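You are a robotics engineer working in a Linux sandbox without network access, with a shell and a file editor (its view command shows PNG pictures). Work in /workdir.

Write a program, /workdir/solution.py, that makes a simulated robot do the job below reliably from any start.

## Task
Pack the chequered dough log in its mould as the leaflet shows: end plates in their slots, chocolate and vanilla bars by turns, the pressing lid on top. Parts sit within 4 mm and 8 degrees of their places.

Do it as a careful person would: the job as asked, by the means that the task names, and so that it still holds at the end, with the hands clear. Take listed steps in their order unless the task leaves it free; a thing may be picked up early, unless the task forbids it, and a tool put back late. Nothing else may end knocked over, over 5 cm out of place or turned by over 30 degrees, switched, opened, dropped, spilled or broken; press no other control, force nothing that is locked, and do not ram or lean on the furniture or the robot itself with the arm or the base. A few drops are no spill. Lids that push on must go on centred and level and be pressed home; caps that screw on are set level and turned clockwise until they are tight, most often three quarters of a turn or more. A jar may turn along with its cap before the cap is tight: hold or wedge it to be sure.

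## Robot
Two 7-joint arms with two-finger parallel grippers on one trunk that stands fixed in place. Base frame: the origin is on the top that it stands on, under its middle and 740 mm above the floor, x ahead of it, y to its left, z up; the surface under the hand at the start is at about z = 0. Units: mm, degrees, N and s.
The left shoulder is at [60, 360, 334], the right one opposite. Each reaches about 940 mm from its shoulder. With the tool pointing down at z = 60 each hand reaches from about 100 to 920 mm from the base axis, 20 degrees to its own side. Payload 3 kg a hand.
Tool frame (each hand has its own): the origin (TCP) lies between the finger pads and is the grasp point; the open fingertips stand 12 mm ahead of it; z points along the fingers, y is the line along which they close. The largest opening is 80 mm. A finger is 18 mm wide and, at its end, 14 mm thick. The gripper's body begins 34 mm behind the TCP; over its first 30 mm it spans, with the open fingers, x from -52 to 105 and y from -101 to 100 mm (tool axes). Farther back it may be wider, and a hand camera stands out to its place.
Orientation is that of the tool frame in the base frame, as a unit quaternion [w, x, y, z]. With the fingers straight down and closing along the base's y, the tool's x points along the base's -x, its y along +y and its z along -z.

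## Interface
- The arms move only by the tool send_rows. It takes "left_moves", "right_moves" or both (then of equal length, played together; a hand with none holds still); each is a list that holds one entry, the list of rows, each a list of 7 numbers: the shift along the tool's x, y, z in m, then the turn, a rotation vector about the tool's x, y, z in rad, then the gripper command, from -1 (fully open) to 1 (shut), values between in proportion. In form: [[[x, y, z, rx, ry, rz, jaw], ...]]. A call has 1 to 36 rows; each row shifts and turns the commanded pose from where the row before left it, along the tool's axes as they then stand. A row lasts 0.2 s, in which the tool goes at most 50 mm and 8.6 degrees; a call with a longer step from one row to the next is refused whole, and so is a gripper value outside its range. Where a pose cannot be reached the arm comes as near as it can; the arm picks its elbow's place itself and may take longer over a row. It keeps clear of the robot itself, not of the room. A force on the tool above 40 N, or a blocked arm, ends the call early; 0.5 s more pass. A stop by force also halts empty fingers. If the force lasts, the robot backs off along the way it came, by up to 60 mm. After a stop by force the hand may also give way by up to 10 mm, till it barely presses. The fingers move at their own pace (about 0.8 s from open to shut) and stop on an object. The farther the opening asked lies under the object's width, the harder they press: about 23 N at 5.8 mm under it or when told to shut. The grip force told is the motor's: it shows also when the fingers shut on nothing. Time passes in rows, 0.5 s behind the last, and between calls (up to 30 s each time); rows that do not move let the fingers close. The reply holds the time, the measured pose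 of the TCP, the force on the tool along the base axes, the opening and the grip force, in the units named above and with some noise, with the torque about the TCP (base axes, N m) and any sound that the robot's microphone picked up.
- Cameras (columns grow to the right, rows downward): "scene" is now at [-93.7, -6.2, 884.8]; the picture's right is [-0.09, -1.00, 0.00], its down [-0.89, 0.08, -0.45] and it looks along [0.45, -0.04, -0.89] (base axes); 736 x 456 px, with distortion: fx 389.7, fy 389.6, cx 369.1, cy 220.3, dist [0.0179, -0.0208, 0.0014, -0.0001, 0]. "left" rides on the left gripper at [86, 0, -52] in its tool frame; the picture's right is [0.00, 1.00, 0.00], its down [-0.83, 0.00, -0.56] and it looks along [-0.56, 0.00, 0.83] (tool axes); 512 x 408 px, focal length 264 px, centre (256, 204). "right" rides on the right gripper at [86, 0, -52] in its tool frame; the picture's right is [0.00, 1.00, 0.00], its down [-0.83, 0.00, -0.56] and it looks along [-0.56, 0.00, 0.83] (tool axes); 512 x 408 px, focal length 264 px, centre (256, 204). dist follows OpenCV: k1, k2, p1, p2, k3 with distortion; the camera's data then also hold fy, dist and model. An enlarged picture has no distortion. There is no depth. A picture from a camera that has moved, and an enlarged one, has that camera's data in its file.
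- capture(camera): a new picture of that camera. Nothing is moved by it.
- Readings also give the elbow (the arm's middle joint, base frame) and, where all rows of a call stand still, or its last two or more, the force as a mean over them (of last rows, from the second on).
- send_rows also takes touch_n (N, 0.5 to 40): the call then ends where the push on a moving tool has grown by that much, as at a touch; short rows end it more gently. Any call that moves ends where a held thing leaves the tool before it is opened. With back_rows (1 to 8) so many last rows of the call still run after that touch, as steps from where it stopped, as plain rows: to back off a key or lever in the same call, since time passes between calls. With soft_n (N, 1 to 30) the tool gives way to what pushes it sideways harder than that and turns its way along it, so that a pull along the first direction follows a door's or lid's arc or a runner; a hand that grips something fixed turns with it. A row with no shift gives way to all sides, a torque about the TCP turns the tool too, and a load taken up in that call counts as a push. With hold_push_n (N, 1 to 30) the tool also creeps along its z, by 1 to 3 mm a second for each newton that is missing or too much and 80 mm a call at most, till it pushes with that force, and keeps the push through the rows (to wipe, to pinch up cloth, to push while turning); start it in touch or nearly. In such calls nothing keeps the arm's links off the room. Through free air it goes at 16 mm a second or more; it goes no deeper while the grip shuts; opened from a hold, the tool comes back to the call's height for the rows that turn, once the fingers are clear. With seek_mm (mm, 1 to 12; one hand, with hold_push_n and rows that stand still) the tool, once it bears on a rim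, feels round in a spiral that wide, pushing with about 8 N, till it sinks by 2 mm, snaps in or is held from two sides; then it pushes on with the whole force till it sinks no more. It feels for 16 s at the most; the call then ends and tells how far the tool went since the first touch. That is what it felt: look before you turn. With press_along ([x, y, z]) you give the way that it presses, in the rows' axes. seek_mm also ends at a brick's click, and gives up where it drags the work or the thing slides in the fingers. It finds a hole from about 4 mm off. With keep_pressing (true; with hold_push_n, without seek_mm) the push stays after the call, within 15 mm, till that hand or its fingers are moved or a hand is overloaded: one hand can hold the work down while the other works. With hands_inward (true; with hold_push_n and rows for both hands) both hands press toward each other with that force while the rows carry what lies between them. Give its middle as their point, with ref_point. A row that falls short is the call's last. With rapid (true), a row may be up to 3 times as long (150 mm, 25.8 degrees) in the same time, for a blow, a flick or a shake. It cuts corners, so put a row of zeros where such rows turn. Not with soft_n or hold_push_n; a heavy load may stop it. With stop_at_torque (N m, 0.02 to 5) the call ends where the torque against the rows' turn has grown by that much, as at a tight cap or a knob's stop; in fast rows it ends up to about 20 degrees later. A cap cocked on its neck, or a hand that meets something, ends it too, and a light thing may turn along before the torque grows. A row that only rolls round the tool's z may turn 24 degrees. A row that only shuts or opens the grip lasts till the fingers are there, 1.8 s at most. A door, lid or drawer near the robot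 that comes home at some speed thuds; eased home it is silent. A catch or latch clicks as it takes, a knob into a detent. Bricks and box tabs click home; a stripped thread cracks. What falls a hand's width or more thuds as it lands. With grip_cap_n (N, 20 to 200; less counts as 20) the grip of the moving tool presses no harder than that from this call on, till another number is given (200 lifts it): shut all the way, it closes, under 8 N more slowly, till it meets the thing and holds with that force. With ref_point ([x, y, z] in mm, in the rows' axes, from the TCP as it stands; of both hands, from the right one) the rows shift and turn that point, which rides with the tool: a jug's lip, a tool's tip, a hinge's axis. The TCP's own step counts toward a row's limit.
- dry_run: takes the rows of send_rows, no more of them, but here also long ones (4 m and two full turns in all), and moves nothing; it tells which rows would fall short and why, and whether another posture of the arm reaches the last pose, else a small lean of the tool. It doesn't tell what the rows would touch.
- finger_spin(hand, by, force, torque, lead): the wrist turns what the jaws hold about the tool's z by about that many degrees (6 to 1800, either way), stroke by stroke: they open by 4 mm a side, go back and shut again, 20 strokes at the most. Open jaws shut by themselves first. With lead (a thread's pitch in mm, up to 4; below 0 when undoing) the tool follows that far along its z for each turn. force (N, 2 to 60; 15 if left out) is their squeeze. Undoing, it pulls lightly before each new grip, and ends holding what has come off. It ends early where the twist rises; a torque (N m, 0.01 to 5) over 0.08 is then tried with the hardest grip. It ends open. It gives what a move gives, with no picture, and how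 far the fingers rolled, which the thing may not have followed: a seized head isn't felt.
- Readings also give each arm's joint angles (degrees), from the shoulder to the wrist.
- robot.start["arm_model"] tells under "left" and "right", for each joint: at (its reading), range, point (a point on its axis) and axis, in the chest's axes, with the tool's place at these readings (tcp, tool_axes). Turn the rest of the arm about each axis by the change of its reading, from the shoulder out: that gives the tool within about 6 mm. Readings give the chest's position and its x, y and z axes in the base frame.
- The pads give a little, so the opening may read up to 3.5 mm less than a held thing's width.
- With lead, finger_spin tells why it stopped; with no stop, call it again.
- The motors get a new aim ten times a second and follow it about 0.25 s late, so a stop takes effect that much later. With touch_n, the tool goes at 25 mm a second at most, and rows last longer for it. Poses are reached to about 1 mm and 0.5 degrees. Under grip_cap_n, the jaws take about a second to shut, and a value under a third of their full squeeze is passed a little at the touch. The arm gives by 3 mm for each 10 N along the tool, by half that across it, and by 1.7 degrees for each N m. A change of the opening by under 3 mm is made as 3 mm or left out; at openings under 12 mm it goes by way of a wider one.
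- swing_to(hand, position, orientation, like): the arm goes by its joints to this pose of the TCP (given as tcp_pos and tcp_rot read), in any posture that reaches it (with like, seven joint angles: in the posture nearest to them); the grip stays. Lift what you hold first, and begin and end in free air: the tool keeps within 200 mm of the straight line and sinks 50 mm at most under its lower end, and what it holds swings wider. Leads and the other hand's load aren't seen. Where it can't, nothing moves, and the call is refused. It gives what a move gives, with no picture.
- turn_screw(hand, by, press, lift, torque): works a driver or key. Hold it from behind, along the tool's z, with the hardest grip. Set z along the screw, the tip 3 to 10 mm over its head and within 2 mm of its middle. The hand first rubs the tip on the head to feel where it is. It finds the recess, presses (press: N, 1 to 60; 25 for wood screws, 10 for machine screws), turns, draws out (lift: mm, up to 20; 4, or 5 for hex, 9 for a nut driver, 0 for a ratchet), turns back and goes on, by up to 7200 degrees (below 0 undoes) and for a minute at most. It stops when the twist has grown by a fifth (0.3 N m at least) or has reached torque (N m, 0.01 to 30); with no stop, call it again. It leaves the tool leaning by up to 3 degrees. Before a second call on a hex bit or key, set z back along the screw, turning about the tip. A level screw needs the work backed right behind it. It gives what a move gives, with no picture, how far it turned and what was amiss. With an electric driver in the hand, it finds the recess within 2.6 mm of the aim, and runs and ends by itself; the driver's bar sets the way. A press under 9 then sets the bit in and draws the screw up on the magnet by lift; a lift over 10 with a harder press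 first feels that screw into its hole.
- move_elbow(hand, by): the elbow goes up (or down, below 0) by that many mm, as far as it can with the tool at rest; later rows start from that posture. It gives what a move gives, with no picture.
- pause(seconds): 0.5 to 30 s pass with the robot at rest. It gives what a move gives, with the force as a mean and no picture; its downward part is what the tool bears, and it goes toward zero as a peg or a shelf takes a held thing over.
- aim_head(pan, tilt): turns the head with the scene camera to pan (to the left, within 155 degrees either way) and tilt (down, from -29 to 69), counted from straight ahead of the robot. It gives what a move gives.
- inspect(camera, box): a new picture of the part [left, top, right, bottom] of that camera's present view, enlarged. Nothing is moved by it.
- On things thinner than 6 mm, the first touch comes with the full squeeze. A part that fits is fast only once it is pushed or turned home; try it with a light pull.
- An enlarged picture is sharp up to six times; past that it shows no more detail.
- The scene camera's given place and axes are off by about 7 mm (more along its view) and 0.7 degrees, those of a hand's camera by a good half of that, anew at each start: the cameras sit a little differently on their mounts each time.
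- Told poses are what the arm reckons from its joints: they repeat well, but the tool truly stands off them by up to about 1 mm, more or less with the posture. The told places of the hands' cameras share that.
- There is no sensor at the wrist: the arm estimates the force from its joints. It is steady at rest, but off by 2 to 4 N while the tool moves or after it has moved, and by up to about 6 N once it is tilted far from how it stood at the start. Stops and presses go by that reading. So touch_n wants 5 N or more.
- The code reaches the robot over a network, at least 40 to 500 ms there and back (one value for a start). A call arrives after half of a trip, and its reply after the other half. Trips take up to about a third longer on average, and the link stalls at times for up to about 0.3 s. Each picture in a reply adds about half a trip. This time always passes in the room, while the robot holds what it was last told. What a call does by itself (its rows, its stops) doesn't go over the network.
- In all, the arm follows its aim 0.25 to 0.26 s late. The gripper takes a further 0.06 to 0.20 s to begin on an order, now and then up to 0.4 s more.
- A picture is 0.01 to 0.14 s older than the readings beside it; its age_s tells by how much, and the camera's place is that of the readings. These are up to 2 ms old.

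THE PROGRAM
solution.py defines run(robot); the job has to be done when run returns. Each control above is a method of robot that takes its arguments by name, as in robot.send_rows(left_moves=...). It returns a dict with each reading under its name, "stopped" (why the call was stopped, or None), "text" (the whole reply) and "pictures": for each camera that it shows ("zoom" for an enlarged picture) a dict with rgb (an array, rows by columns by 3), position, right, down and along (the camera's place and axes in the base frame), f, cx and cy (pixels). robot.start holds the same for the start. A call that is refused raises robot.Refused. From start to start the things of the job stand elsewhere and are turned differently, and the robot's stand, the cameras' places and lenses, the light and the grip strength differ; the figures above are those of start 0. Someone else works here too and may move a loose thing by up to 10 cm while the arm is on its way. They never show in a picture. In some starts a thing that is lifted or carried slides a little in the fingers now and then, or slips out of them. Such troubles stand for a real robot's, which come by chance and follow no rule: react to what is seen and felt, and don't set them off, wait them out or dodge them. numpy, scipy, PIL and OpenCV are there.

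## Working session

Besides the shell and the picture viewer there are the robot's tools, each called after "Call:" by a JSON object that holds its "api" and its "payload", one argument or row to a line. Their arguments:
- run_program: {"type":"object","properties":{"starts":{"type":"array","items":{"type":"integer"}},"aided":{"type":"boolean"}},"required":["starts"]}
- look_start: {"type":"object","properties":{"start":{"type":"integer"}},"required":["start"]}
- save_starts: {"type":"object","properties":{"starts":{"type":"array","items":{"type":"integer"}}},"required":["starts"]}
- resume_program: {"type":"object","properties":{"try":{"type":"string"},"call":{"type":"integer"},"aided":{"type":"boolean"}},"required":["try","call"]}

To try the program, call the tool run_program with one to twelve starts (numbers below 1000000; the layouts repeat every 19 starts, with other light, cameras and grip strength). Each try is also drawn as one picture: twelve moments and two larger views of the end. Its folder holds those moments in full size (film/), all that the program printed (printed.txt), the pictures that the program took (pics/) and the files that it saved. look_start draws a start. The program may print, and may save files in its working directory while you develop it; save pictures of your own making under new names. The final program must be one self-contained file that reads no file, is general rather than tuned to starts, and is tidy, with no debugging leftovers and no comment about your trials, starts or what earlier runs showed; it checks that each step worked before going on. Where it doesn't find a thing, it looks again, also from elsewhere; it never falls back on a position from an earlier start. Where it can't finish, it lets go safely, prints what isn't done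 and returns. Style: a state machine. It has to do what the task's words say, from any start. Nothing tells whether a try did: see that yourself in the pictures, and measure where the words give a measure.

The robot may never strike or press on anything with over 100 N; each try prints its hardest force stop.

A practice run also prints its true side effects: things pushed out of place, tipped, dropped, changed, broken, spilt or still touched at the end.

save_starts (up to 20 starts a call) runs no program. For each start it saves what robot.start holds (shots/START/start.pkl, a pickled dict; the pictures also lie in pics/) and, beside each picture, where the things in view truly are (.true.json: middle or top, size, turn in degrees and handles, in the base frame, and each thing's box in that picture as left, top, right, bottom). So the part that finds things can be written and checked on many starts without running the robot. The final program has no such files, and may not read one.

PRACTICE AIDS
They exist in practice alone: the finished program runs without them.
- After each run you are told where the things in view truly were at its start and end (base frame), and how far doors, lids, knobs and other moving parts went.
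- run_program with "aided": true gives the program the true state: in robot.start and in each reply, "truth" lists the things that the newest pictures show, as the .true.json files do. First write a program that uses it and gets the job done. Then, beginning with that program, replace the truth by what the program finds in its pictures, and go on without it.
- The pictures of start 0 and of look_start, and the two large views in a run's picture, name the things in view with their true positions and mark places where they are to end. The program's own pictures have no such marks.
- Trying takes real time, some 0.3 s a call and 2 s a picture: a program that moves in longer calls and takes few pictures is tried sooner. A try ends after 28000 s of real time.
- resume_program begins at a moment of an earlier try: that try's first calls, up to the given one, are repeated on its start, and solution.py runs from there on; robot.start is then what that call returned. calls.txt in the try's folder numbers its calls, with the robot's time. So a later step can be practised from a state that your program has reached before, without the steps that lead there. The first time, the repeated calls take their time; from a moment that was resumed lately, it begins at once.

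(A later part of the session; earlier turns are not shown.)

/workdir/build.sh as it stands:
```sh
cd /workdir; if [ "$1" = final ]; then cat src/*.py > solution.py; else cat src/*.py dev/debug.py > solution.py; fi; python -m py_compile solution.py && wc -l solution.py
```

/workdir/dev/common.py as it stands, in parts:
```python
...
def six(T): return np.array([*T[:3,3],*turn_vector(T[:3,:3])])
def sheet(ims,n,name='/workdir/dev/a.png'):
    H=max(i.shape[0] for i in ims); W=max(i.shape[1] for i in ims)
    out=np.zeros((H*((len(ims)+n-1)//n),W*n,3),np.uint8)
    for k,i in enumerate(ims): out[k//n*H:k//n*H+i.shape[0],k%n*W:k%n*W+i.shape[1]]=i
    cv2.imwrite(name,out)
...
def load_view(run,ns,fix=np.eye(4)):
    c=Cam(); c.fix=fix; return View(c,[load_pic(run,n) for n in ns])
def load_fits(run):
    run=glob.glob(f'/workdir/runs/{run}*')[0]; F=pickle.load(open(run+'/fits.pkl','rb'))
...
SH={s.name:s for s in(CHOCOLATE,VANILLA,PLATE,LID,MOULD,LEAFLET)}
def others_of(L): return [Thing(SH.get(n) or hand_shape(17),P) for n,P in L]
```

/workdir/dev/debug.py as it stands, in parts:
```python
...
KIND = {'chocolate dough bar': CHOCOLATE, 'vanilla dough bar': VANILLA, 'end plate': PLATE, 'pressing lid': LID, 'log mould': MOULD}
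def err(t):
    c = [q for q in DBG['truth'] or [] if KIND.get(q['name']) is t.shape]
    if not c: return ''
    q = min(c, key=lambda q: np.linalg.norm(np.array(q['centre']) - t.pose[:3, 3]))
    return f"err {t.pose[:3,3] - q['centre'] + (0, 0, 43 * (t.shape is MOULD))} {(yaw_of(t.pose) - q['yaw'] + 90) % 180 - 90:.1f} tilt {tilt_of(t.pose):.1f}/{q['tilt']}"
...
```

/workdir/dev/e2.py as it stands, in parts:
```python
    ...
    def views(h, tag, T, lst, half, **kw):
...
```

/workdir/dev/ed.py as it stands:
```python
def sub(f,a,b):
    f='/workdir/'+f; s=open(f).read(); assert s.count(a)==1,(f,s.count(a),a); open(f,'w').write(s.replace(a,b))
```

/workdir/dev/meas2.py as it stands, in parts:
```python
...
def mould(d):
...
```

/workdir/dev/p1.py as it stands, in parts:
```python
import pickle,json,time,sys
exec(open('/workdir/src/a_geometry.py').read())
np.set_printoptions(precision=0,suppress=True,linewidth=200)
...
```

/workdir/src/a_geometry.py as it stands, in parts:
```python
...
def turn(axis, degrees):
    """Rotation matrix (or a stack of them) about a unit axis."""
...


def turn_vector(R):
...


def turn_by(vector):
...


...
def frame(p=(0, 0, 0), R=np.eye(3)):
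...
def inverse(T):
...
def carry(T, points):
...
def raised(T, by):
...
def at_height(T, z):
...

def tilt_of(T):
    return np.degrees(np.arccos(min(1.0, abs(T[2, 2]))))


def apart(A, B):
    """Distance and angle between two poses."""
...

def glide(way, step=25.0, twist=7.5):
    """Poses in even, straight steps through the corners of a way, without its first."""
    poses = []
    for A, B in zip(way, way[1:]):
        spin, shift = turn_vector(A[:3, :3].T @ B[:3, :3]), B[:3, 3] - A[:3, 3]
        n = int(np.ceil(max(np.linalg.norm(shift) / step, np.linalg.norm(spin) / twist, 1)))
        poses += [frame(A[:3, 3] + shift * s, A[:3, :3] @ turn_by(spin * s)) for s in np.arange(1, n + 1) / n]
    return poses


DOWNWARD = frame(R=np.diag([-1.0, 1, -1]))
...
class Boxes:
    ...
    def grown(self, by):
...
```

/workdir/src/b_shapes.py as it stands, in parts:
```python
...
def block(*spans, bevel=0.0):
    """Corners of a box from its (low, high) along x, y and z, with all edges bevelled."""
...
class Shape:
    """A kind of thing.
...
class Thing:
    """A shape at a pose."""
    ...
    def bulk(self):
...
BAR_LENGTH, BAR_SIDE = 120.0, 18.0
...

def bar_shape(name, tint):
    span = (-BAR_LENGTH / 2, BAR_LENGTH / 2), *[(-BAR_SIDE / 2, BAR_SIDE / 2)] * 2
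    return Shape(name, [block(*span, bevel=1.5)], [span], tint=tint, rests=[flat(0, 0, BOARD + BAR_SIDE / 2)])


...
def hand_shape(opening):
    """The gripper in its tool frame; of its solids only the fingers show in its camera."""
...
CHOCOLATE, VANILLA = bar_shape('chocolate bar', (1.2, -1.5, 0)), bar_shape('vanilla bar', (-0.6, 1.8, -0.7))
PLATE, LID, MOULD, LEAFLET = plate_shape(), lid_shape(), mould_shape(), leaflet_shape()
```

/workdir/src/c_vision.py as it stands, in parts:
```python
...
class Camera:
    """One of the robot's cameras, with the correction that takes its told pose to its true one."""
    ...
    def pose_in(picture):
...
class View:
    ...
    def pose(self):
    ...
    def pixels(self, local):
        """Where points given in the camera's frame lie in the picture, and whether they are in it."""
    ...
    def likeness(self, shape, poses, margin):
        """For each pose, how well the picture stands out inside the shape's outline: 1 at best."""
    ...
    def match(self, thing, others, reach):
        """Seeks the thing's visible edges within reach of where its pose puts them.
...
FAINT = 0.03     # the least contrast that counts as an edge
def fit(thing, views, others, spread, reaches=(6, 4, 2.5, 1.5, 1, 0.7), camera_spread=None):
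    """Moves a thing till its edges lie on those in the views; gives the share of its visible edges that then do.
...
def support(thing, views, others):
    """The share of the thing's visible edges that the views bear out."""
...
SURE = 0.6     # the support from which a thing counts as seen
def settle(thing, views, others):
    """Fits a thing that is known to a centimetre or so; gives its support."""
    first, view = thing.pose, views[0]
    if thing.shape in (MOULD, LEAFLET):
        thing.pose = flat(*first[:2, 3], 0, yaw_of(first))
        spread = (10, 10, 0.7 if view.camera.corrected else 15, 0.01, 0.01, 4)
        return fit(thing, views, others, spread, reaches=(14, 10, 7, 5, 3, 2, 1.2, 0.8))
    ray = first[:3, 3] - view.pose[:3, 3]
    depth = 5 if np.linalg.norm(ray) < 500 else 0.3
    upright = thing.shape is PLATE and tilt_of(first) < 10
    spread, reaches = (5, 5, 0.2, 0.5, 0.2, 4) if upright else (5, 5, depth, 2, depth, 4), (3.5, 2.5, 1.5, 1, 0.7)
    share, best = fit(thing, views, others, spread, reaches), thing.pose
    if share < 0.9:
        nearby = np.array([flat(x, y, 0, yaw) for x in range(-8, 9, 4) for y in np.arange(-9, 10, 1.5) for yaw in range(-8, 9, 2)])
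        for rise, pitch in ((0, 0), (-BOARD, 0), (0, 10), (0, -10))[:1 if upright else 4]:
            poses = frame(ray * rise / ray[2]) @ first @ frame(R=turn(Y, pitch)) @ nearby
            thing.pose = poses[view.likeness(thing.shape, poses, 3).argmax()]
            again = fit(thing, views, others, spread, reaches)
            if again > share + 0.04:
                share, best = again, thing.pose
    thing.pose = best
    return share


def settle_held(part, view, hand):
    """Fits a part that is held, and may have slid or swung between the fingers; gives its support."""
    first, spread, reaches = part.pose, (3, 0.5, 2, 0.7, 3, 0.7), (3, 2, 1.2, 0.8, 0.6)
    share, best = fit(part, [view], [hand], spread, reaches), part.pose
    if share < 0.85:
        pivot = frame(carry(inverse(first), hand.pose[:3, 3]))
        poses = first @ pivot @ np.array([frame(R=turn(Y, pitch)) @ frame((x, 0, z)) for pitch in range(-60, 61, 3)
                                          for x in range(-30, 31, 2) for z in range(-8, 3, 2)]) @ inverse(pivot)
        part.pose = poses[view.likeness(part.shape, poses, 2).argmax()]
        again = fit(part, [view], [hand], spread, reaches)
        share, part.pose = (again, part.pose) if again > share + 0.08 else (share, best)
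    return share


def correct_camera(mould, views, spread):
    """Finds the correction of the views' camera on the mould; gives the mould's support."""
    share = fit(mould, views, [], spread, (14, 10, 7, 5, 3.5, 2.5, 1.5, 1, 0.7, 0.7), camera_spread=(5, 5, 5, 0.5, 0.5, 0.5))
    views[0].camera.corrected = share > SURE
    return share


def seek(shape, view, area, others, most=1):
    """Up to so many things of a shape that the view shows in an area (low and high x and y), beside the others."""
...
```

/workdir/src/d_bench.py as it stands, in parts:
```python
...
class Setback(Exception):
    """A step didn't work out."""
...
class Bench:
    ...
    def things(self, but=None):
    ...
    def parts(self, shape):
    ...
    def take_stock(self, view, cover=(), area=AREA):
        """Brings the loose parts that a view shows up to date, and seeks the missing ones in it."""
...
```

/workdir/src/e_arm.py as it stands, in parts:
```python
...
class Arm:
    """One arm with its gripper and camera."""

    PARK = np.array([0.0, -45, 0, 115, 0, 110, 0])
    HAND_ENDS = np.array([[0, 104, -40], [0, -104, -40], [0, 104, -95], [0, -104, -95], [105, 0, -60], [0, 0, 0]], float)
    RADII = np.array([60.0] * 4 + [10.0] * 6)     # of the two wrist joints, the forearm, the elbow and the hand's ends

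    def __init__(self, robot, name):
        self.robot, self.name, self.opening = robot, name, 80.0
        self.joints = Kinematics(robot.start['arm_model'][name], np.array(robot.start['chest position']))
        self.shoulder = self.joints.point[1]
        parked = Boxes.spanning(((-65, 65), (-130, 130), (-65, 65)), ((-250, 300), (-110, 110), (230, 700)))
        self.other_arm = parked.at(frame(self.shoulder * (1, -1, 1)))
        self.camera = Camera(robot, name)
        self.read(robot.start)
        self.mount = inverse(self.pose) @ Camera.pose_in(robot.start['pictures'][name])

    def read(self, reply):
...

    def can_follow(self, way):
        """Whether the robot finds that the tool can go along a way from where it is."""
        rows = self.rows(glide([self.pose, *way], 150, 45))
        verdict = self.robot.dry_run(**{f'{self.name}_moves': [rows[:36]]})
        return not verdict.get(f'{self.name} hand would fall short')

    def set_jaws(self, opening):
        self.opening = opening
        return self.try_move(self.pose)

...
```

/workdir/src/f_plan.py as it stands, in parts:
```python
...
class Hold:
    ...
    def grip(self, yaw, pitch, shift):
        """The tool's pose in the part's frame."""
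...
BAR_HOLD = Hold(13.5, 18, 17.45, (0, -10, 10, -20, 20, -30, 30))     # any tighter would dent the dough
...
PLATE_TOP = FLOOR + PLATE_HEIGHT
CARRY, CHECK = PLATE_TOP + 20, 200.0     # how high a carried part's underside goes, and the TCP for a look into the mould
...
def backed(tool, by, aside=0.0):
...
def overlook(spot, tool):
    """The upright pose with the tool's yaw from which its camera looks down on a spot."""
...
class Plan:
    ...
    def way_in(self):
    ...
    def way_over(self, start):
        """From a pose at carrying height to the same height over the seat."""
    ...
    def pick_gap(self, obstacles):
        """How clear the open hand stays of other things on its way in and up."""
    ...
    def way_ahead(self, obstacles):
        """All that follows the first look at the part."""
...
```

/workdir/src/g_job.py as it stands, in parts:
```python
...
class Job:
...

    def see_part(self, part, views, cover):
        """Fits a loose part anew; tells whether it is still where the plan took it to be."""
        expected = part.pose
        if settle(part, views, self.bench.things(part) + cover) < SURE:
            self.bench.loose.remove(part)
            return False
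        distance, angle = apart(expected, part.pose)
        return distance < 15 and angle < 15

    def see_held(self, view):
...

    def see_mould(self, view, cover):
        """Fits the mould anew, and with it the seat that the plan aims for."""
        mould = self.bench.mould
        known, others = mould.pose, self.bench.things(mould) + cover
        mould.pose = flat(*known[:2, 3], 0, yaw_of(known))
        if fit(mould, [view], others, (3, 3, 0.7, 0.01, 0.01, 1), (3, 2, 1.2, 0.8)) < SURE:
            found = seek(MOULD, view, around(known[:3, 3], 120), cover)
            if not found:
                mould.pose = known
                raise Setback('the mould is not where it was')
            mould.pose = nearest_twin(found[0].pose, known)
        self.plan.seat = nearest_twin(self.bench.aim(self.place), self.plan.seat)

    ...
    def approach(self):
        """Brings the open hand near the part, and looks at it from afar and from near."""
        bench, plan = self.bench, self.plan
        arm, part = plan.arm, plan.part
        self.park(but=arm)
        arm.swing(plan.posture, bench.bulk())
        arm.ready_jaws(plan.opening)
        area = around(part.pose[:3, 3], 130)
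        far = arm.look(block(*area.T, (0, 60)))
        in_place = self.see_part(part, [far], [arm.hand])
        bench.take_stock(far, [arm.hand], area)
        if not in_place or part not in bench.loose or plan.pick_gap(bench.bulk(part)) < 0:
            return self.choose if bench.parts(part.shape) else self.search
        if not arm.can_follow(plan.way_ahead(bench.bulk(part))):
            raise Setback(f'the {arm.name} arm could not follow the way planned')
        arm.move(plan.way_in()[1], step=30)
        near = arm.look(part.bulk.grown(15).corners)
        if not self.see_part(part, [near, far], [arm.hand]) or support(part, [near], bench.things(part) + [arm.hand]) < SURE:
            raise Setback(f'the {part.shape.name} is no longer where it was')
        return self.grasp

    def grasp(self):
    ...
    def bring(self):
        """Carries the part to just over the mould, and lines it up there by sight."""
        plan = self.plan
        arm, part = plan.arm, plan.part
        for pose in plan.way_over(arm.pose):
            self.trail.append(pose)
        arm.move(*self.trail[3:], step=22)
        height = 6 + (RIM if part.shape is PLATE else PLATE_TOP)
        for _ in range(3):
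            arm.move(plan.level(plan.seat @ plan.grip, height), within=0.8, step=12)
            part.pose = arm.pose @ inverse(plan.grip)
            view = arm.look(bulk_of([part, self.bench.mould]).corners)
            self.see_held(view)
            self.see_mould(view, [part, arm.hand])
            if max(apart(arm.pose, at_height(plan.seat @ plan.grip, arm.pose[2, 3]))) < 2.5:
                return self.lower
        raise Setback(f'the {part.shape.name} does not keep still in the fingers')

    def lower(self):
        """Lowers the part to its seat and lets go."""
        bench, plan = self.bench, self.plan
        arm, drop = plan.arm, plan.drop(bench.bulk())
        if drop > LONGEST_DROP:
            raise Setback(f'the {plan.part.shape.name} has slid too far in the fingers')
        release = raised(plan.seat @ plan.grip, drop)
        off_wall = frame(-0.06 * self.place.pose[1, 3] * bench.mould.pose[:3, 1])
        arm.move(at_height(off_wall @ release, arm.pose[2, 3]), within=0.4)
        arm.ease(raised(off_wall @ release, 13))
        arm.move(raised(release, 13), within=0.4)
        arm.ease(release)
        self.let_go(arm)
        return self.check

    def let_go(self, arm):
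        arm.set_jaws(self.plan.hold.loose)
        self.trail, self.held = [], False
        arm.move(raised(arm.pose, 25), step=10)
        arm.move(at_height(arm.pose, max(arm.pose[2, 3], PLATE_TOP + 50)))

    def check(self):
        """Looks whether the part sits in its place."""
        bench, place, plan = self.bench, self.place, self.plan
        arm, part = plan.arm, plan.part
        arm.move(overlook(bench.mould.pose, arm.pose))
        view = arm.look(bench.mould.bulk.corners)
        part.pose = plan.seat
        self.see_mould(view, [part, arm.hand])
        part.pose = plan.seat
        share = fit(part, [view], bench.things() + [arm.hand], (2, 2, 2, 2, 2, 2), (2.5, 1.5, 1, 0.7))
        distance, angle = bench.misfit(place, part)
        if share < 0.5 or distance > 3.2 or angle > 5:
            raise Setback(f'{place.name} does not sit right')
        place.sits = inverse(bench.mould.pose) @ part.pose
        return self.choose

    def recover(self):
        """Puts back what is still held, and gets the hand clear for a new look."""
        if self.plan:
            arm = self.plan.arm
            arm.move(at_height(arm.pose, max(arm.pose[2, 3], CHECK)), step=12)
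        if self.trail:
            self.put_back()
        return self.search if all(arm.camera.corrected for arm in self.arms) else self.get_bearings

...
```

```bash
cd /workdir && cat > dev/b1.py <<'E'
exec(open('/workdir/dev/common.py').read())
run,F,M=load_fits(sys.argv[1])
MOUNT=frame((86.4,0,-52.2),np.array([[0,-.8269,-.5624],[1,0,0],[0,-.5624,.8269]]))
for n,name,sh,first,last,fix,oth in F:
    if name!='settle_held' or 'bar' not in sh: continue
    v=load_view(run,[M[n]],fix); H=v.told@inverse(MOUNT); O=[Thing(hand_shape(17),H)]
    for w in(18,17.2):
      S=Shape('b',[block((-60,60),(-w/2,w/2),(-9,9),bevel=1.5)],[((-60,60),(-9,9),(-9,9))],tint=SH[sh].tint)
      t=Thing(S,H@inverse(BAR_HOLD.grip(0,0,0))); s_=fit(t,[v],O,(3,1,3,1,3,1),(3,2,1.2,.8,.6)); P=t.pose
      pts,ac,off,c,g=v.match(t,O,1.5); L=carry(inverse(P),pts); eye=carry(inverse(P),v.pose[:3,3]); s=np.sign(eye[0])
      G={'near':L[:,0]*s>58.4,'far':L[:,0]*s<-58.4}
      for a,b in((20,58),(-20,20),(-58,-20)):
        for y in(-1,1): G[f'{a}{"+-"[y<0]}']=(L[:,0]*s>a)&(L[:,0]*s<b)&(L[:,1]*y>0)
      print(n,sh[:4],w,round(s_,2),six(inverse(H@DOWNWARD)@P).round(1),P[:3,3].round(1),*[f'{k}:{np.median(off[m]):.2f}' for k,m in G.items() if m.any() and k[0] in 'nf'])
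E
python dev/b1.py 018; grep settle_held runs/018*/log.txt | grep bar | sed -e 's/moved.*err/err/' | cut -c1-120
```

```text
111 choc 18 0.98 [  0.8  -0.2 -15.1   0.1  -1.4  -0.2] [490.4 325.8 137.4] near:-0.00 far:0.18
111 choc 17.2 0.91 [ -0.2  -0.1 -13.4   0.1  -0.2  -0.2] [490.1 325.1 139.3] near:0.00 far:-0.09
115 choc 18 0.95 [  0.7  -0.5 -16.8  -0.    1.5  -0.5] [390.7  49.5 115.5] near:-0.02
115 choc 17.2 0.98 [ -0.2  -0.4 -14.3  -0.1   1.6  -0.5] [390.7  50.4 118. ] near:0.00
117 choc 18 0.94 [  0.7  -0.4 -16.9  -0.1   1.6  -0.5] [388.9  49.1 117.1] near:-0.04
117 choc 17.2 0.95 [ -0.2  -0.4 -14.5  -0.2   1.8  -0.5] [388.9  50.  119.3] near:0.00
144 vani 18 0.93 [  0.9  -0.2 -16.5   0.   -0.7  -0.2] [ 254.3 -108.7  128. ] near:-0.02 far:0.04
144 vani 17.2 0.86 [ -0.1  -0.2 -14.7   0.    0.6  -0.2] [ 255.2 -108.9  129.8] near:-0.00 far:-0.15
149 vani 18 0.95 [  0.9  -0.1 -16.7   0.2  -0.1  -0.2] [371.2  48.1 116.5] near:-0.05
149 vani 17.2 0.8 [ -0.1  -0.1 -14.3   0.2   0.1  -0.2] [371.2  49.  118.9] near:0.00
176 choc 18 0.85 [  0.7  -0.2 -15.4  -0.   -2.2  -0.2] [392.5 224.2 128.4] near:0.01 far:0.05
176 choc 17.2 0.83 [ -0.2  -0.3 -13.7  -0.2  -0.8  -0.4] [392.4 225.1 130.1] near:0.02 far:0.05
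181 choc 18 0.97 [  0.7  -0.5 -17.1  -0.2   0.5  -0.5] [351.9  50.  115.8] near:-0.03 far:0.42
181 choc 17.2 0.98 [ -0.2  -0.5 -14.9  -0.2   1.   -0.5] [351.9  50.9 118. ] near:-0.02
183 choc 18 0.96 [  0.7  -0.5 -17.5  -0.2   1.1  -0.5] [351.9  49.1 117.3] near:-0.05
183 choc 17.2 0.97 [ -0.2  -0.5 -15.1  -0.2   1.2  -0.6] [351.9  50.  119.7] near:-0.03
211 vani 18 0.64 [ -0.1   0.5 -16.8   0.5  -4.4   0.5] [ 281.4 -175.5  128.3] near:-0.03 far:-0.35
211 vani 17.2 0.87 [  0.9  -0.7 -20.9   0.6  -1.7  -0.3] [ 282.6 -177.3  124.5] near:0.14 far:0.36
   v111 settle_held chocolate bar 0.98 at [490.4 325.8 137.4] err [ 0.4 -0.2 -1.6] -0.4 tilt 10.1/11 
   v115 settle_held chocolate bar 0.98 at [390.6  49.4 115.2] err [ 0.6 -1.6 -3.8] -0.5 tilt 2.8/1 
   v117 settle_held chocolate bar 0.96 at [388.9  49.  116.6] err [-0.1 -2.  -3.4] -0.2 tilt 0.5/2 
   v144 settle_held vanilla bar 0.93 at [ 254.3 -108.6  128. ] err [ 0.3 -0.6 -1. ] -0.4 tilt 3.7/4 
   v149 settle_held vanilla bar 0.89 at [371.2  48.1 116.4] err [ 1.2 -0.9 -1.6] -0.6 tilt 1.1/1 
   v176 settle_held chocolate bar 0.88 at [392.6 224.2 128.5] err [ 0.6 -1.8 -1.5] 0.0 tilt 1.2/0 
   v181 settle_held chocolate bar 0.98 at [351.9  49.9 115.5] err [-0.1 -1.1 -3.5] -0.2 tilt 2.8/1 
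   v183 settle_held chocolate bar 0.98 at [351.9  49.  116.8] err [-0.1 -1.  -4.2] -0.2 tilt 1.0/1 
   v211 settle_held vanilla bar 0.60 at [ 280.7 -175.   130. ] err [ 0.7 -0.   3. ] 0.8 tilt 9.7/6 
```

```bash
cd /workdir && grep dry runs/018*/log.txt | sort | uniq -c; ls runs/018*/film
```

```text
      7    dry every row is in reach
00_0s.png
01_24s.png
02_44s.png
03_87s.png
04_110s.png
05_131s.png
06_169s.png
07_200s.png
08_249s.png
09_313s.png
10_369s.png
11_423s.png
```

View /workdir/runs/018_start4/film.png

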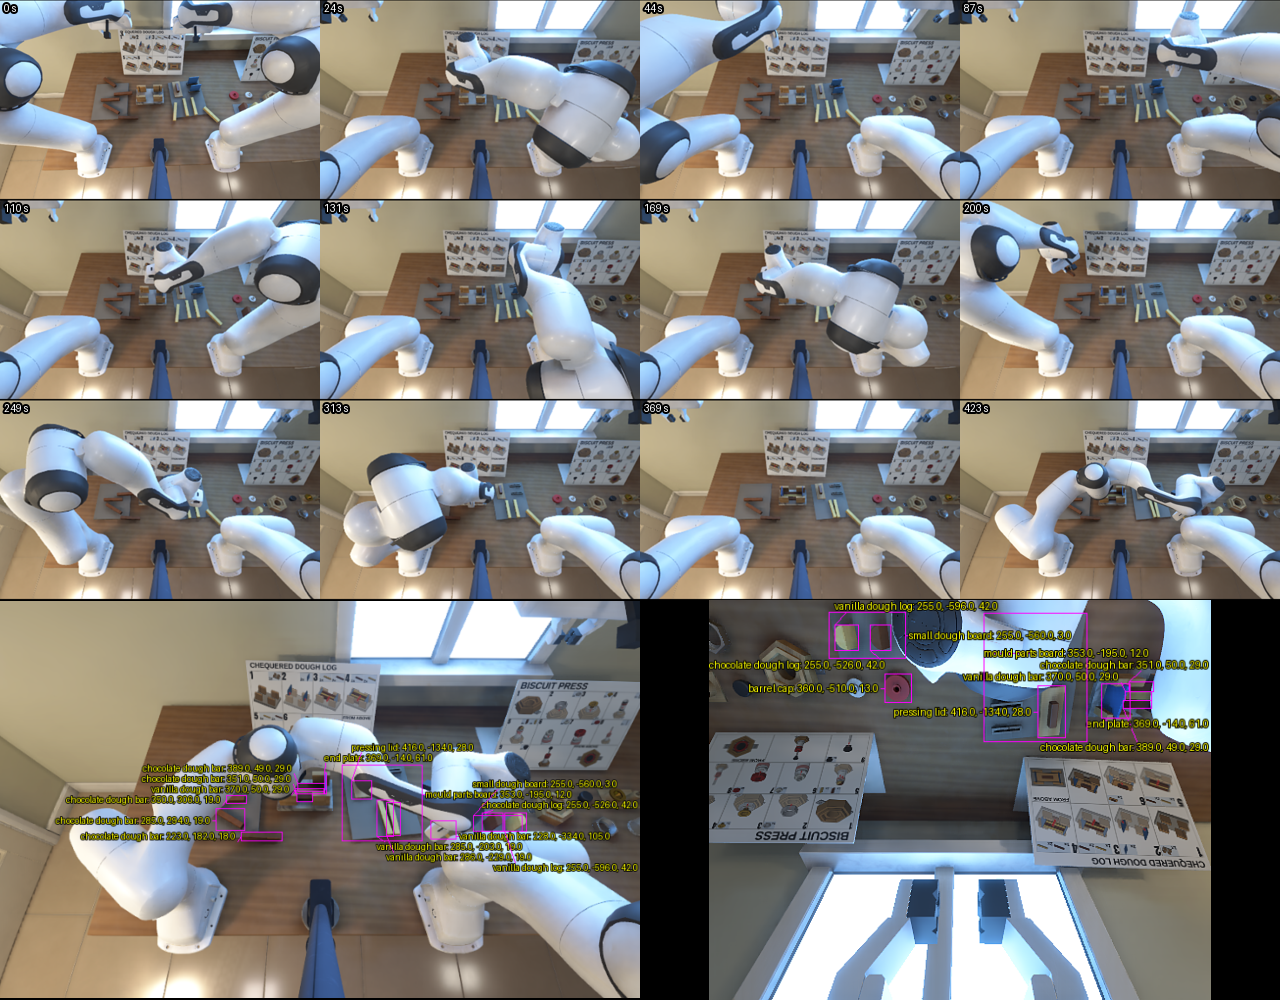

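```bash
cd /workdir && cat > dev/b5.py <<'E'
exec(open('/workdir/dev/common.py').read())
run,F,M=load_fits(sys.argv[1]); ims=[]
for n,name,sh,first,last,fix,oth in F:
    if name!='fit' or sh in('mould','end plate'): continue
    v=load_view(run,[M[n]],fix); O=others_of(oth); O[-1]=Thing(hand_shape(28),O[-1].pose)
    t=Thing(SH[sh],first); s=fit(t,[v],O,(2,2,.2,.3,.3,2),(2.5,1.5,1,.7)); print(n,sh,s,t.pose[:3,3])
    rgb=v.rgb; v2=load_view(run,[M[n]],fix)
    im=(255*np.clip((rgb-8)/255,0,1)**.5).astype('u1')[:,:,::-1].copy()
    P,N,off,c,g=v.match(t,O,1.0)
    for q,k in zip(v.pixels(carry(inverse(v.pose),P))[0],(c>FAINT)&(np.abs(off)<.3+.6*g)): cv2.circle(im,tuple((q*16).astype(int).tolist()),12,(0,255,0) if k else (0,0,255),-1,cv2.LINE_AA,shift=4)
    ims.append(im)
sheet(ims,3)
E
python dev/b5.py 018
```

```text
130 chocolate bar 0.8333333333333334 [389.7   47.55  28.94]
162 vanilla bar 0.9021739130434783 [370.62  49.3   29.02]
194 chocolate bar 0.8421052631578947 [351.97  49.    29.4 ]
```

View /workdir/dev/a.png

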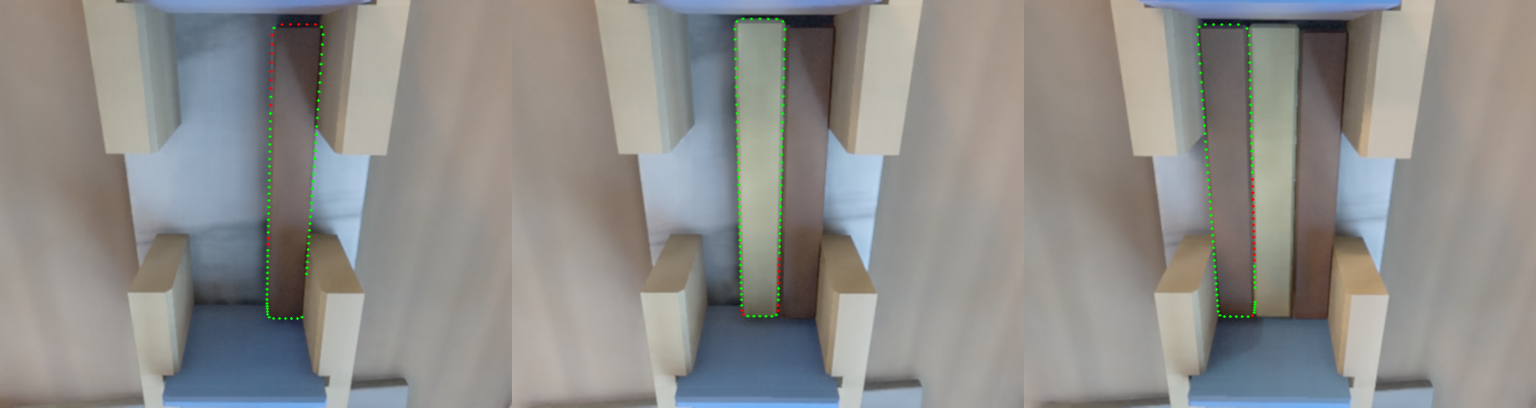

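```bash
cd /workdir && python - <<'E'
exec(open('dev/ed.py').read())
# ---- arm
s=open('src/e_arm.py').read()
i=s.index("        self.camera = Camera(robot, name)"); j=s.index("    def can_follow")
s=s[:i]+'''        self.camera, self.bias = Camera(robot, name), np.zeros(3)
        self.read(robot.start)
        self.mount = frame(self.CAMERA_PLACE, (inverse(self.pose) @ Camera.pose_in(robot.start['pictures'][name]))[:3, :3])

    def read(self, reply, asked=None):
        """Takes in a reply. Rows go on from the commanded pose: the one asked for, if the tool has got there."""
        w, x, y, z = reply[f'{self.name}_tcp_rot']
        self.pose = frame(reply[f'{self.name}_tcp_pos'] + self.bias, Rotation.from_quat([x, y, z, w]).as_matrix())
        self.q, self.width = np.array(reply[f'{self.name}_joint angles']), reply[f'{self.name}_grip_width']
        reached = asked is not None and not reply['stopped'] and max(apart(asked, self.pose)) < 2
        self.commanded = between(asked, self.pose, 0.3) if reached else self.pose
        return reply['stopped']

    @property
    def hand(self):
        return Thing(hand_shape(round(self.width)), self.pose)

    def look(self, points, tiles=1):
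        """A view from the hand; from then on the tool's place is reckoned as that view's camera tells it."""
        view = self.camera.look(self.pose @ self.mount, points, tiles)
        shift = (view.told @ inverse(self.mount) - self.pose)[:3, 3]
        self.bias, self.pose, self.commanded = self.bias + shift, frame(shift) @ self.pose, frame(shift) @ self.commanded
        return view

    def rows(self, poses):
        steps = [inverse(A) @ B for A, B in zip([self.commanded] + poses, poses)]
        return [[*(S[:3, 3] / 1000).tolist(), *np.radians(turn_vector(S[:3, :3])).tolist(), 1 - self.opening / 40] for S in steps]

    def try_move(self, *way, step=25.0, **options):
        """Moves the tool straight from pose to pose; gives why it was stopped, if it was."""
        poses, stopped = glide([self.commanded, *way], step), None
        while poses and not stopped:
            part, poses = poses[:36], poses[36:]
            stopped = self.read(self.robot.send_rows(**{f'{self.name}_moves': [self.rows(part)]}, **options), part[-1])
        return stopped

    def move(self, *way, step=25.0):
        stopped = self.try_move(*way, step=step)
        if stopped or max(apart(self.pose, way[-1])) > 4:
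            raise Setback(stopped or f'the {self.name} arm fell short')

    def ease(self, pose):
        """Moves the tool gently to a pose; a touch just before it counts as being there."""
        stopped = self.try_move(pose, touch_n=7)
        if max(apart(self.pose, pose)) > 2.5 or (stopped and 'force' not in stopped):
            raise Setback(stopped or f'the {self.name} arm fell short')

'''+s[j:]
s=s.replace("glide([self.pose, *way], 150, 45)","glide([self.commanded, *way], 150, 45)").replace("return self.try_move(self.pose)","return self.try_move(self.commanded)")
s=s.replace("    HAND_ENDS =","    CAMERA_PLACE = 86.4, 0, -52.2\n    HAND_ENDS =")
open('src/e_arm.py','w').write(s)
sub('src/a_geometry.py','''    for A, B in zip(way, way[1:]):
        spin, shift = turn_vector(A[:3, :3].T @ B[:3, :3]), B[:3, 3] - A[:3, 3]
        n = int(np.ceil(max(np.linalg.norm(shift) / step, np.linalg.norm(spin) / twist, 1)))
        poses += [frame(A[:3, 3] + shift * s, A[:3, :3] @ turn_by(spin * s)) for s in np.arange(1, n + 1) / n]
''','''    for A, B in zip(way, way[1:]):
        n = int(np.ceil(max(*np.divide(apart(A, B), (step, twist)), 1)))
        poses += [between(A, B, share) for share in np.arange(1, n + 1) / n]
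''')
sub('src/a_geometry.py','''def glide(way''','''def between(A, B, share):
    return frame(A[:3, 3] + share * (B - A)[:3, 3], A[:3, :3] @ turn_by(share * turn_vector(A[:3, :3].T @ B[:3, :3])))


def glide(way''')
sub('src/a_geometry.py','''def tilt_of(T):''','''def unrolled(T):
    """The pose without its roll about its own x."""
    return T @ frame(R=turn(X, -np.degrees(np.arctan2(T[2, 1], T[2, 2]))))


def tilt_of(T):''')
# ---- shapes
sub('src/b_shapes.py','''def bar_shape(name, tint):
    span = (-BAR_LENGTH / 2, BAR_LENGTH / 2), *[(-BAR_SIDE / 2, BAR_SIDE / 2)] * 2
''','''def bar_shape(name, tint, width=BAR_SIDE):
    span = [(-size / 2, size / 2) for size in (BAR_LENGTH, width, BAR_SIDE)]
''')
s=open('src/b_shapes.py').read().rstrip('\n')+"\nSQUEEZED = {bar: bar_shape(bar.name, bar.tint, 17.25) for bar in (CHOCOLATE, VANILLA)}     # dough gives between the fingers\n"
open('src/b_shapes.py','w').write(s)
# ---- vision
sub('src/c_vision.py','''    ray = first[:3, 3] - view.pose[:3, 3]
    depth = 5 if np.linalg.norm(ray) < 500 else 0.3
    upright = thing.shape is PLATE and tilt_of(first) < 10
    spread, reaches = (5, 5, 0.2, 0.5, 0.2, 4) if upright else (5, 5, depth, 2, depth, 4), (3.5, 2.5, 1.5, 1, 0.7)
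''','''    ray = first[:3, 3] - view.pose[:3, 3]
    depth, roll = (5, 3) if np.linalg.norm(ray) < 200 else (1.5, 0.5) if np.linalg.norm(ray) < 500 else (0.3, 0.5)
    upright = thing.shape is PLATE and tilt_of(first) < 10
    spread, reaches = (5, 5, 0.2, 0.5, 0.2, 4) if upright else (5, 5, depth, roll, depth, 4), (3.5, 2.5, 1.5, 1, 0.7)
    thing.pose = first = unrolled(first)
''')
s=open('src/c_vision.py').read()
i=s.index("def settle_held"); j=s.index("def correct_camera")
s=s[:i]+'''def settle_held(part, view, hand):
    """Fits a part that is held, and may have slid or swung between the fingers; gives its support."""
    first, spread, reaches = part.pose, (3, 0.5, 1, 0.7, 1.5, 0.7), (3, 2, 1.2, 0.8, 0.6)
    held = Thing(SQUEEZED.get(part.shape, part.shape), first)
    share, part.pose = fit(held, [view], [hand], spread, reaches), held.pose
    if share < 0.85:
        pivot = frame(carry(inverse(first), hand.pose[:3, 3]))
        poses = first @ pivot @ np.array([frame(R=turn(Y, pitch)) @ frame((x, 0, z)) for pitch in range(-60, 61, 3)
                                          for x in range(-30, 31, 2) for z in range(-8, 3, 2)]) @ inverse(pivot)
        held.pose = poses[view.likeness(held.shape, poses, 2).argmax()]
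        again = fit(held, [view], [hand], spread, reaches)
        if again > share + 0.08:
            share, part.pose = again, held.pose
    return share


'''+s[j:]
open('src/c_vision.py','w').write(s)
# ---- job
s=open('src/g_job.py').read()
import re
s=re.sub(r", within=[0-9.]+","",s)
open('src/g_job.py','w').write(s)
sub('src/g_job.py','''    def see_part(self, part, views, cover):
        """Fits a loose part anew; tells whether it is still where the plan took it to be."""
        expected = part.pose
        if settle(part, views, self.bench.things(part) + cover) < SURE:
            self.bench.loose.remove(part)
            return False
        distance, angle = apart(expected, part.pose)
        return distance < 15 and angle < 15
''','''    def see_part(self, view):
        """Fits the part that is to be picked anew; gives by how many mm or degrees it is off from before."""
        part, before = self.plan.part, self.plan.part.pose
        if settle(part, [view], self.bench.things(part) + [self.plan.arm.hand]) < SURE:
            self.bench.loose.remove(part)
            return np.inf
        return max(apart(before, part.pose))
''')
sub('src/g_job.py','''        in_place = self.see_part(part, [far], [arm.hand])
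        bench.take_stock(far, [arm.hand], area)
        if not in_place or part not in bench.loose or plan.pick_gap(bench.bulk(part)) < 0:
            return self.choose if bench.parts(part.shape) else self.search
        if not arm.can_follow(plan.way_ahead(bench.bulk(part))):
            raise Setback(f'the {arm.name} arm could not follow the way planned')
        arm.move(plan.way_in()[1], step=30)
        near = arm.look(part.bulk.grown(15).corners)
        if not self.see_part(part, [near, far], [arm.hand]) or support(part, [near], bench.things(part) + [arm.hand]) < SURE:
            raise Setback(f'the {part.shape.name} is no longer where it was')
        return self.grasp
''','''        off = self.see_part(far)
        bench.take_stock(far, [arm.hand], area)
        if off > 20 or part not in bench.loose:
            return self.choose
        for _ in range(3):
            self.vet_plan()
            arm.move(plan.way_in()[1], step=30)
            off = self.see_part(arm.look(part.bulk.grown(15).corners))
            if off > 25:
                raise Setback(f'the {part.shape.name} is no longer where it was')
            if off < 3:
                break
        self.vet_plan()
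        return self.grasp

    def vet_plan(self):
        plan, obstacles = self.plan, self.bench.bulk(self.plan.part)
        if plan.pick_gap(obstacles) < 0.5 or not plan.arm.can_follow(plan.way_ahead(obstacles)):
            raise Setback(f'the {plan.arm.name} hand has no room at the {plan.part.shape.name}')
''')
sub('src/g_job.py','''        arm.move(backed(plan.grasp, 22))
        arm.ease(plan.grasp)
''','''        arm.move(backed(plan.grasp, 24))
        arm.ease(plan.grasp)
        plan.grip = inverse(part.pose) @ backed(arm.pose, 0, -plan.aside)
''')
sub('src/g_job.py','''        for pose in plan.way_over(arm.pose):
            self.trail.append(pose)
''','''        self.trail += plan.way_over(arm.commanded)
''')
sub('src/g_job.py',"            self.see_mould(view, [part, arm.hand])\n            if max","            self.see_mould([view], [part, arm.hand])\n            if max")
sub('src/g_job.py',"def see_mould(self, view, cover):","def see_mould(self, views, cover):")
sub('src/g_job.py',"if fit(mould, [view], others, (3, 3, 0.7, 0.01, 0.01, 1), (3, 2, 1.2, 0.8)) < SURE:\n            found = seek(MOULD, view,","if fit(mould, views, others, (3, 3, 0.7, 0.01, 0.01, 1), (3, 2, 1.2, 0.8)) < SURE:\n            found = seek(MOULD, views[0],")
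sub('src/g_job.py','''        arm.move(overlook(bench.mould.pose, arm.pose))
        view = arm.look(bench.mould.bulk.corners)
        part.pose = plan.seat
        self.see_mould(view, [part, arm.hand])
        part.pose = plan.seat
        share = fit(part, [view], bench.things() + [arm.hand], (2, 2, 2, 2, 2, 2), (2.5, 1.5, 1, 0.7))
''','''        lane, views, hands = place.pose[1, 3], [], []
        for aside in (lane, 60 if lane < 1 else -60):
            arm.try_move(overlook(bench.mould.pose @ frame((0, aside, 0)), arm.commanded))
            views.append(arm.look(bench.mould.bulk.corners))
        part.pose = plan.seat
        self.see_mould(views, [part])
        part.pose = plan.seat
        share = fit(part, views, bench.things(), (2, 2, 0.5, 0.5, 0.5, 2), (2.5, 1.5, 1, 0.7))
''')
sub('src/g_job.py',"lane, views, hands = place.pose[1, 3], [], []","lane, views = place.pose[1, 3], []")
sub('src/g_job.py',"            arm.move(at_height(arm.pose, max(arm.pose[2, 3], CHECK)), step=12)","            arm.try_move(backed(arm.pose, 25), at_height(backed(arm.pose, 25), max(arm.pose[2, 3] + 25, CHECK)), step=12)")
sub('src/g_job.py','''        arm.move(raised(arm.pose, 25), step=10)
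        arm.move(at_height(arm.pose, max(arm.pose[2, 3], PLATE_TOP + 50)))
''','''        arm.move(raised(arm.commanded, 25), step=10)
        arm.move(at_height(arm.commanded, max(arm.pose[2, 3], PLATE_TOP + 50)))
''')
sub('src/g_job.py',"arm.move(at_height(off_wall @ release, arm.pose[2, 3]))","arm.move(at_height(off_wall @ release, arm.commanded[2, 3]))")
sub('src/g_job.py',"        arm.move(raised(release, 13))\n        arm.ease(release)","        arm.ease(raised(release, 12), release)")
sub('src/e_arm.py','''    def ease(self, pose):
        """Moves the tool gently to a pose; a touch just before it counts as being there."""
        stopped = self.try_move(pose, touch_n=7)
        if max(apart(self.pose, pose)) > 2.5''','''    def ease(self, *way):
        """Moves the tool gently; a touch just before the last pose counts as being there."""
        stopped = self.try_move(*way, touch_n=7)
        if max(apart(self.pose, way[-1])) > 2.5''')
sub('src/g_job.py',"        arm.ease(raised(off_wall @ release, 13))\n        arm.ease(raised(release, 12), release)","        arm.ease(raised(off_wall @ release, 13))\n        arm.move(raised(release, 12))\n        arm.ease(release)")
sub('src/e_arm.py','''    def ease(self, *way):
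        """Moves the tool gently; a touch just before the last pose counts as being there."""
        stopped = self.try_move(*way, touch_n=7)
        if max(apart(self.pose, way[-1])) > 2.5''','''    def ease(self, pose):
        """Moves the tool gently to a pose; a touch just before it counts as being there."""
        stopped = self.try_move(pose, touch_n=7)
        if max(apart(self.pose, pose)) > 2.5''')
sub('dev/debug.py',"KIND.get(q['name']) is t.shape]","KIND.get(q['name']) and KIND[q['name']].name == t.shape.name]")
E
sh build.sh
```

```text
1369 solution.py
```

Call:
{"api": "run_program", "payload": {
  "starts": [4,6],
  "aided": true
}}

```text
start 4: the program ran to its end; ended at 753 s after 463 calls; force stops 0; side effects: none; picture: runs/020_start4/film.png
truly, at the start (base frame, mm): chocolate dough bar middle [223.0, 182.0, 18.0], turned 91.0 degrees; vanilla dough bar middle [253.0, -107.0, 19.0], turned 172.0 degrees; chocolate dough bar middle [285.0, 294.0, 19.0], turned -121.0 degrees; vanilla dough bar middle [281.0, -175.0, 19.0], turned 6.0 degrees; chocolate dough bar middle [350.0, 306.0, 19.0], turned -89.0 degrees; vanilla dough bar middle [286.0, -229.0, 19.0], turned 6.0 degrees; chocolate dough bar middle [392.0, 227.0, 19.0], turned 94.0 degrees; vanilla dough bar middle [228.0, -329.0, 17.0], turned -138.0 degrees; chocolate dough bar middle [485.0, 327.0, 18.0], turned -131.0 degrees; end plate middle [398.0, -246.0, 51.0], turned -84.0 degrees; end plate middle [458.0, -240.0, 51.0], turned -84.0 degrees; pressing lid middle [416.0, -134.0, 28.0], turned 6.0 degrees; leaflet middle [646.0, 25.0, 133.0], turned -92.0 degrees; mould parts board middle [353.0, -195.0, 12.0], turned -84.0 degrees; log mould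 middle [370.0, 50.0, 43.0], turned -90.0 degrees; dough bar board middle [350.0, 306.0, 5.0], turned -89.0 degrees
truly, at the end (base frame, mm): chocolate dough bar middle [352.0, 50.0, 29.0], turned 90.0 degrees; vanilla dough bar middle [388.0, 49.0, 47.0], turned -90.0 degrees; chocolate dough bar middle [389.0, 51.0, 65.0], turned -90.0 degrees; vanilla dough bar middle [352.0, 50.0, 47.0], turned -90.0 degrees; vanilla dough bar middle [370.0, 49.0, 65.0], turned -90.0 degrees; chocolate dough bar middle [352.0, 49.0, 65.0], turned 90.0 degrees; end plate middle [369.0, 115.0, 61.0], turned 0.0 degrees; end plate middle [370.0, -14.0, 61.0], turned 0.0 degrees; pressing lid middle [370.0, 53.0, 92.0], turned 90.0 degrees
the log is packed

start 6: the program ran to its end; ended at 733 s after 588 calls; force stops 0; side effects: none; picture: runs/020_start6/film.png
truly, at the start (base frame, mm): chocolate dough bar middle [253.0, 272.0, 19.0], turned 100.0 degrees; vanilla dough bar middle [276.0, -248.0, 19.0], turned 6.0 degrees; chocolate dough bar middle [309.0, 243.0, 19.0], turned -84.0 degrees; vanilla dough bar middle [282.0, -300.0, 19.0], turned 6.0 degrees; chocolate dough bar middle [358.0, 248.0, 19.0], turned -84.0 degrees; vanilla dough bar middle [255.0, -352.0, 19.0], turned -2.0 degrees; chocolate dough bar middle [408.0, 253.0, 19.0], turned -84.0 degrees; vanilla dough bar middle [294.0, -407.0, 19.0], turned 6.0 degrees; chocolate dough bar middle [476.0, 239.0, 19.0], turned 94.0 degrees; end plate middle [401.0, -369.0, 51.0], turned -84.0 degrees; end plate middle [460.0, -363.0, 51.0], turned -84.0 degrees; pressing lid middle [401.0, -255.0, 28.0], turned 86.0 degrees; dough bar board middle [358.0, 248.0, 5.0], turned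 -84.0 degrees; leaflet middle [615.0, -85.0, 133.0], turned -90.0 degrees; log mould middle [370.0, -50.0, 43.0], turned -90.0 degrees; mould parts board middle [355.0, -319.0, 12.0], turned -84.0 degrees
truly, at the end (base frame, mm): chocolate dough bar middle [389.0, -51.0, 65.0], turned 90.0 degrees; vanilla dough bar middle [371.0, -50.0, 29.0], turned -90.0 degrees; vanilla dough bar middle [388.0, -51.0, 47.0], turned -90.0 degrees; chocolate dough bar middle [351.0, -49.0, 65.0], turned -90.0 degrees; vanilla dough bar middle [351.0, -51.0, 47.0], turned 90.0 degrees; chocolate dough bar middle [352.0, -50.0, 29.0], turned -90.0 degrees; vanilla dough bar middle [370.0, -50.0, 65.0], turned 90.0 degrees; chocolate dough bar middle [389.0, -50.0, 29.0], turned -90.0 degrees; end plate middle [371.0, 14.0, 61.0], turned 0.0 degrees; end plate middle [371.0, -115.0, 61.0], turned -180.0 degrees; pressing lid middle [370.0, -49.0, 92.0], turned 90.0 degrees
setback in grasp: the vanilla bar is not in the fingers
setback in lower: stopped in row 1 (right hand): the force on the tool changed by as much as was asked; the commanded pose now lies on the row's line, as far along as the tool got
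setback in lower: stopped in row 1 (right hand): the force on the tool changed by as much as was asked; the commanded pose now lies on the row's line, as far along as the tool got
setback in grasp: the pressing lid is not in the fingers
the log is packed
```

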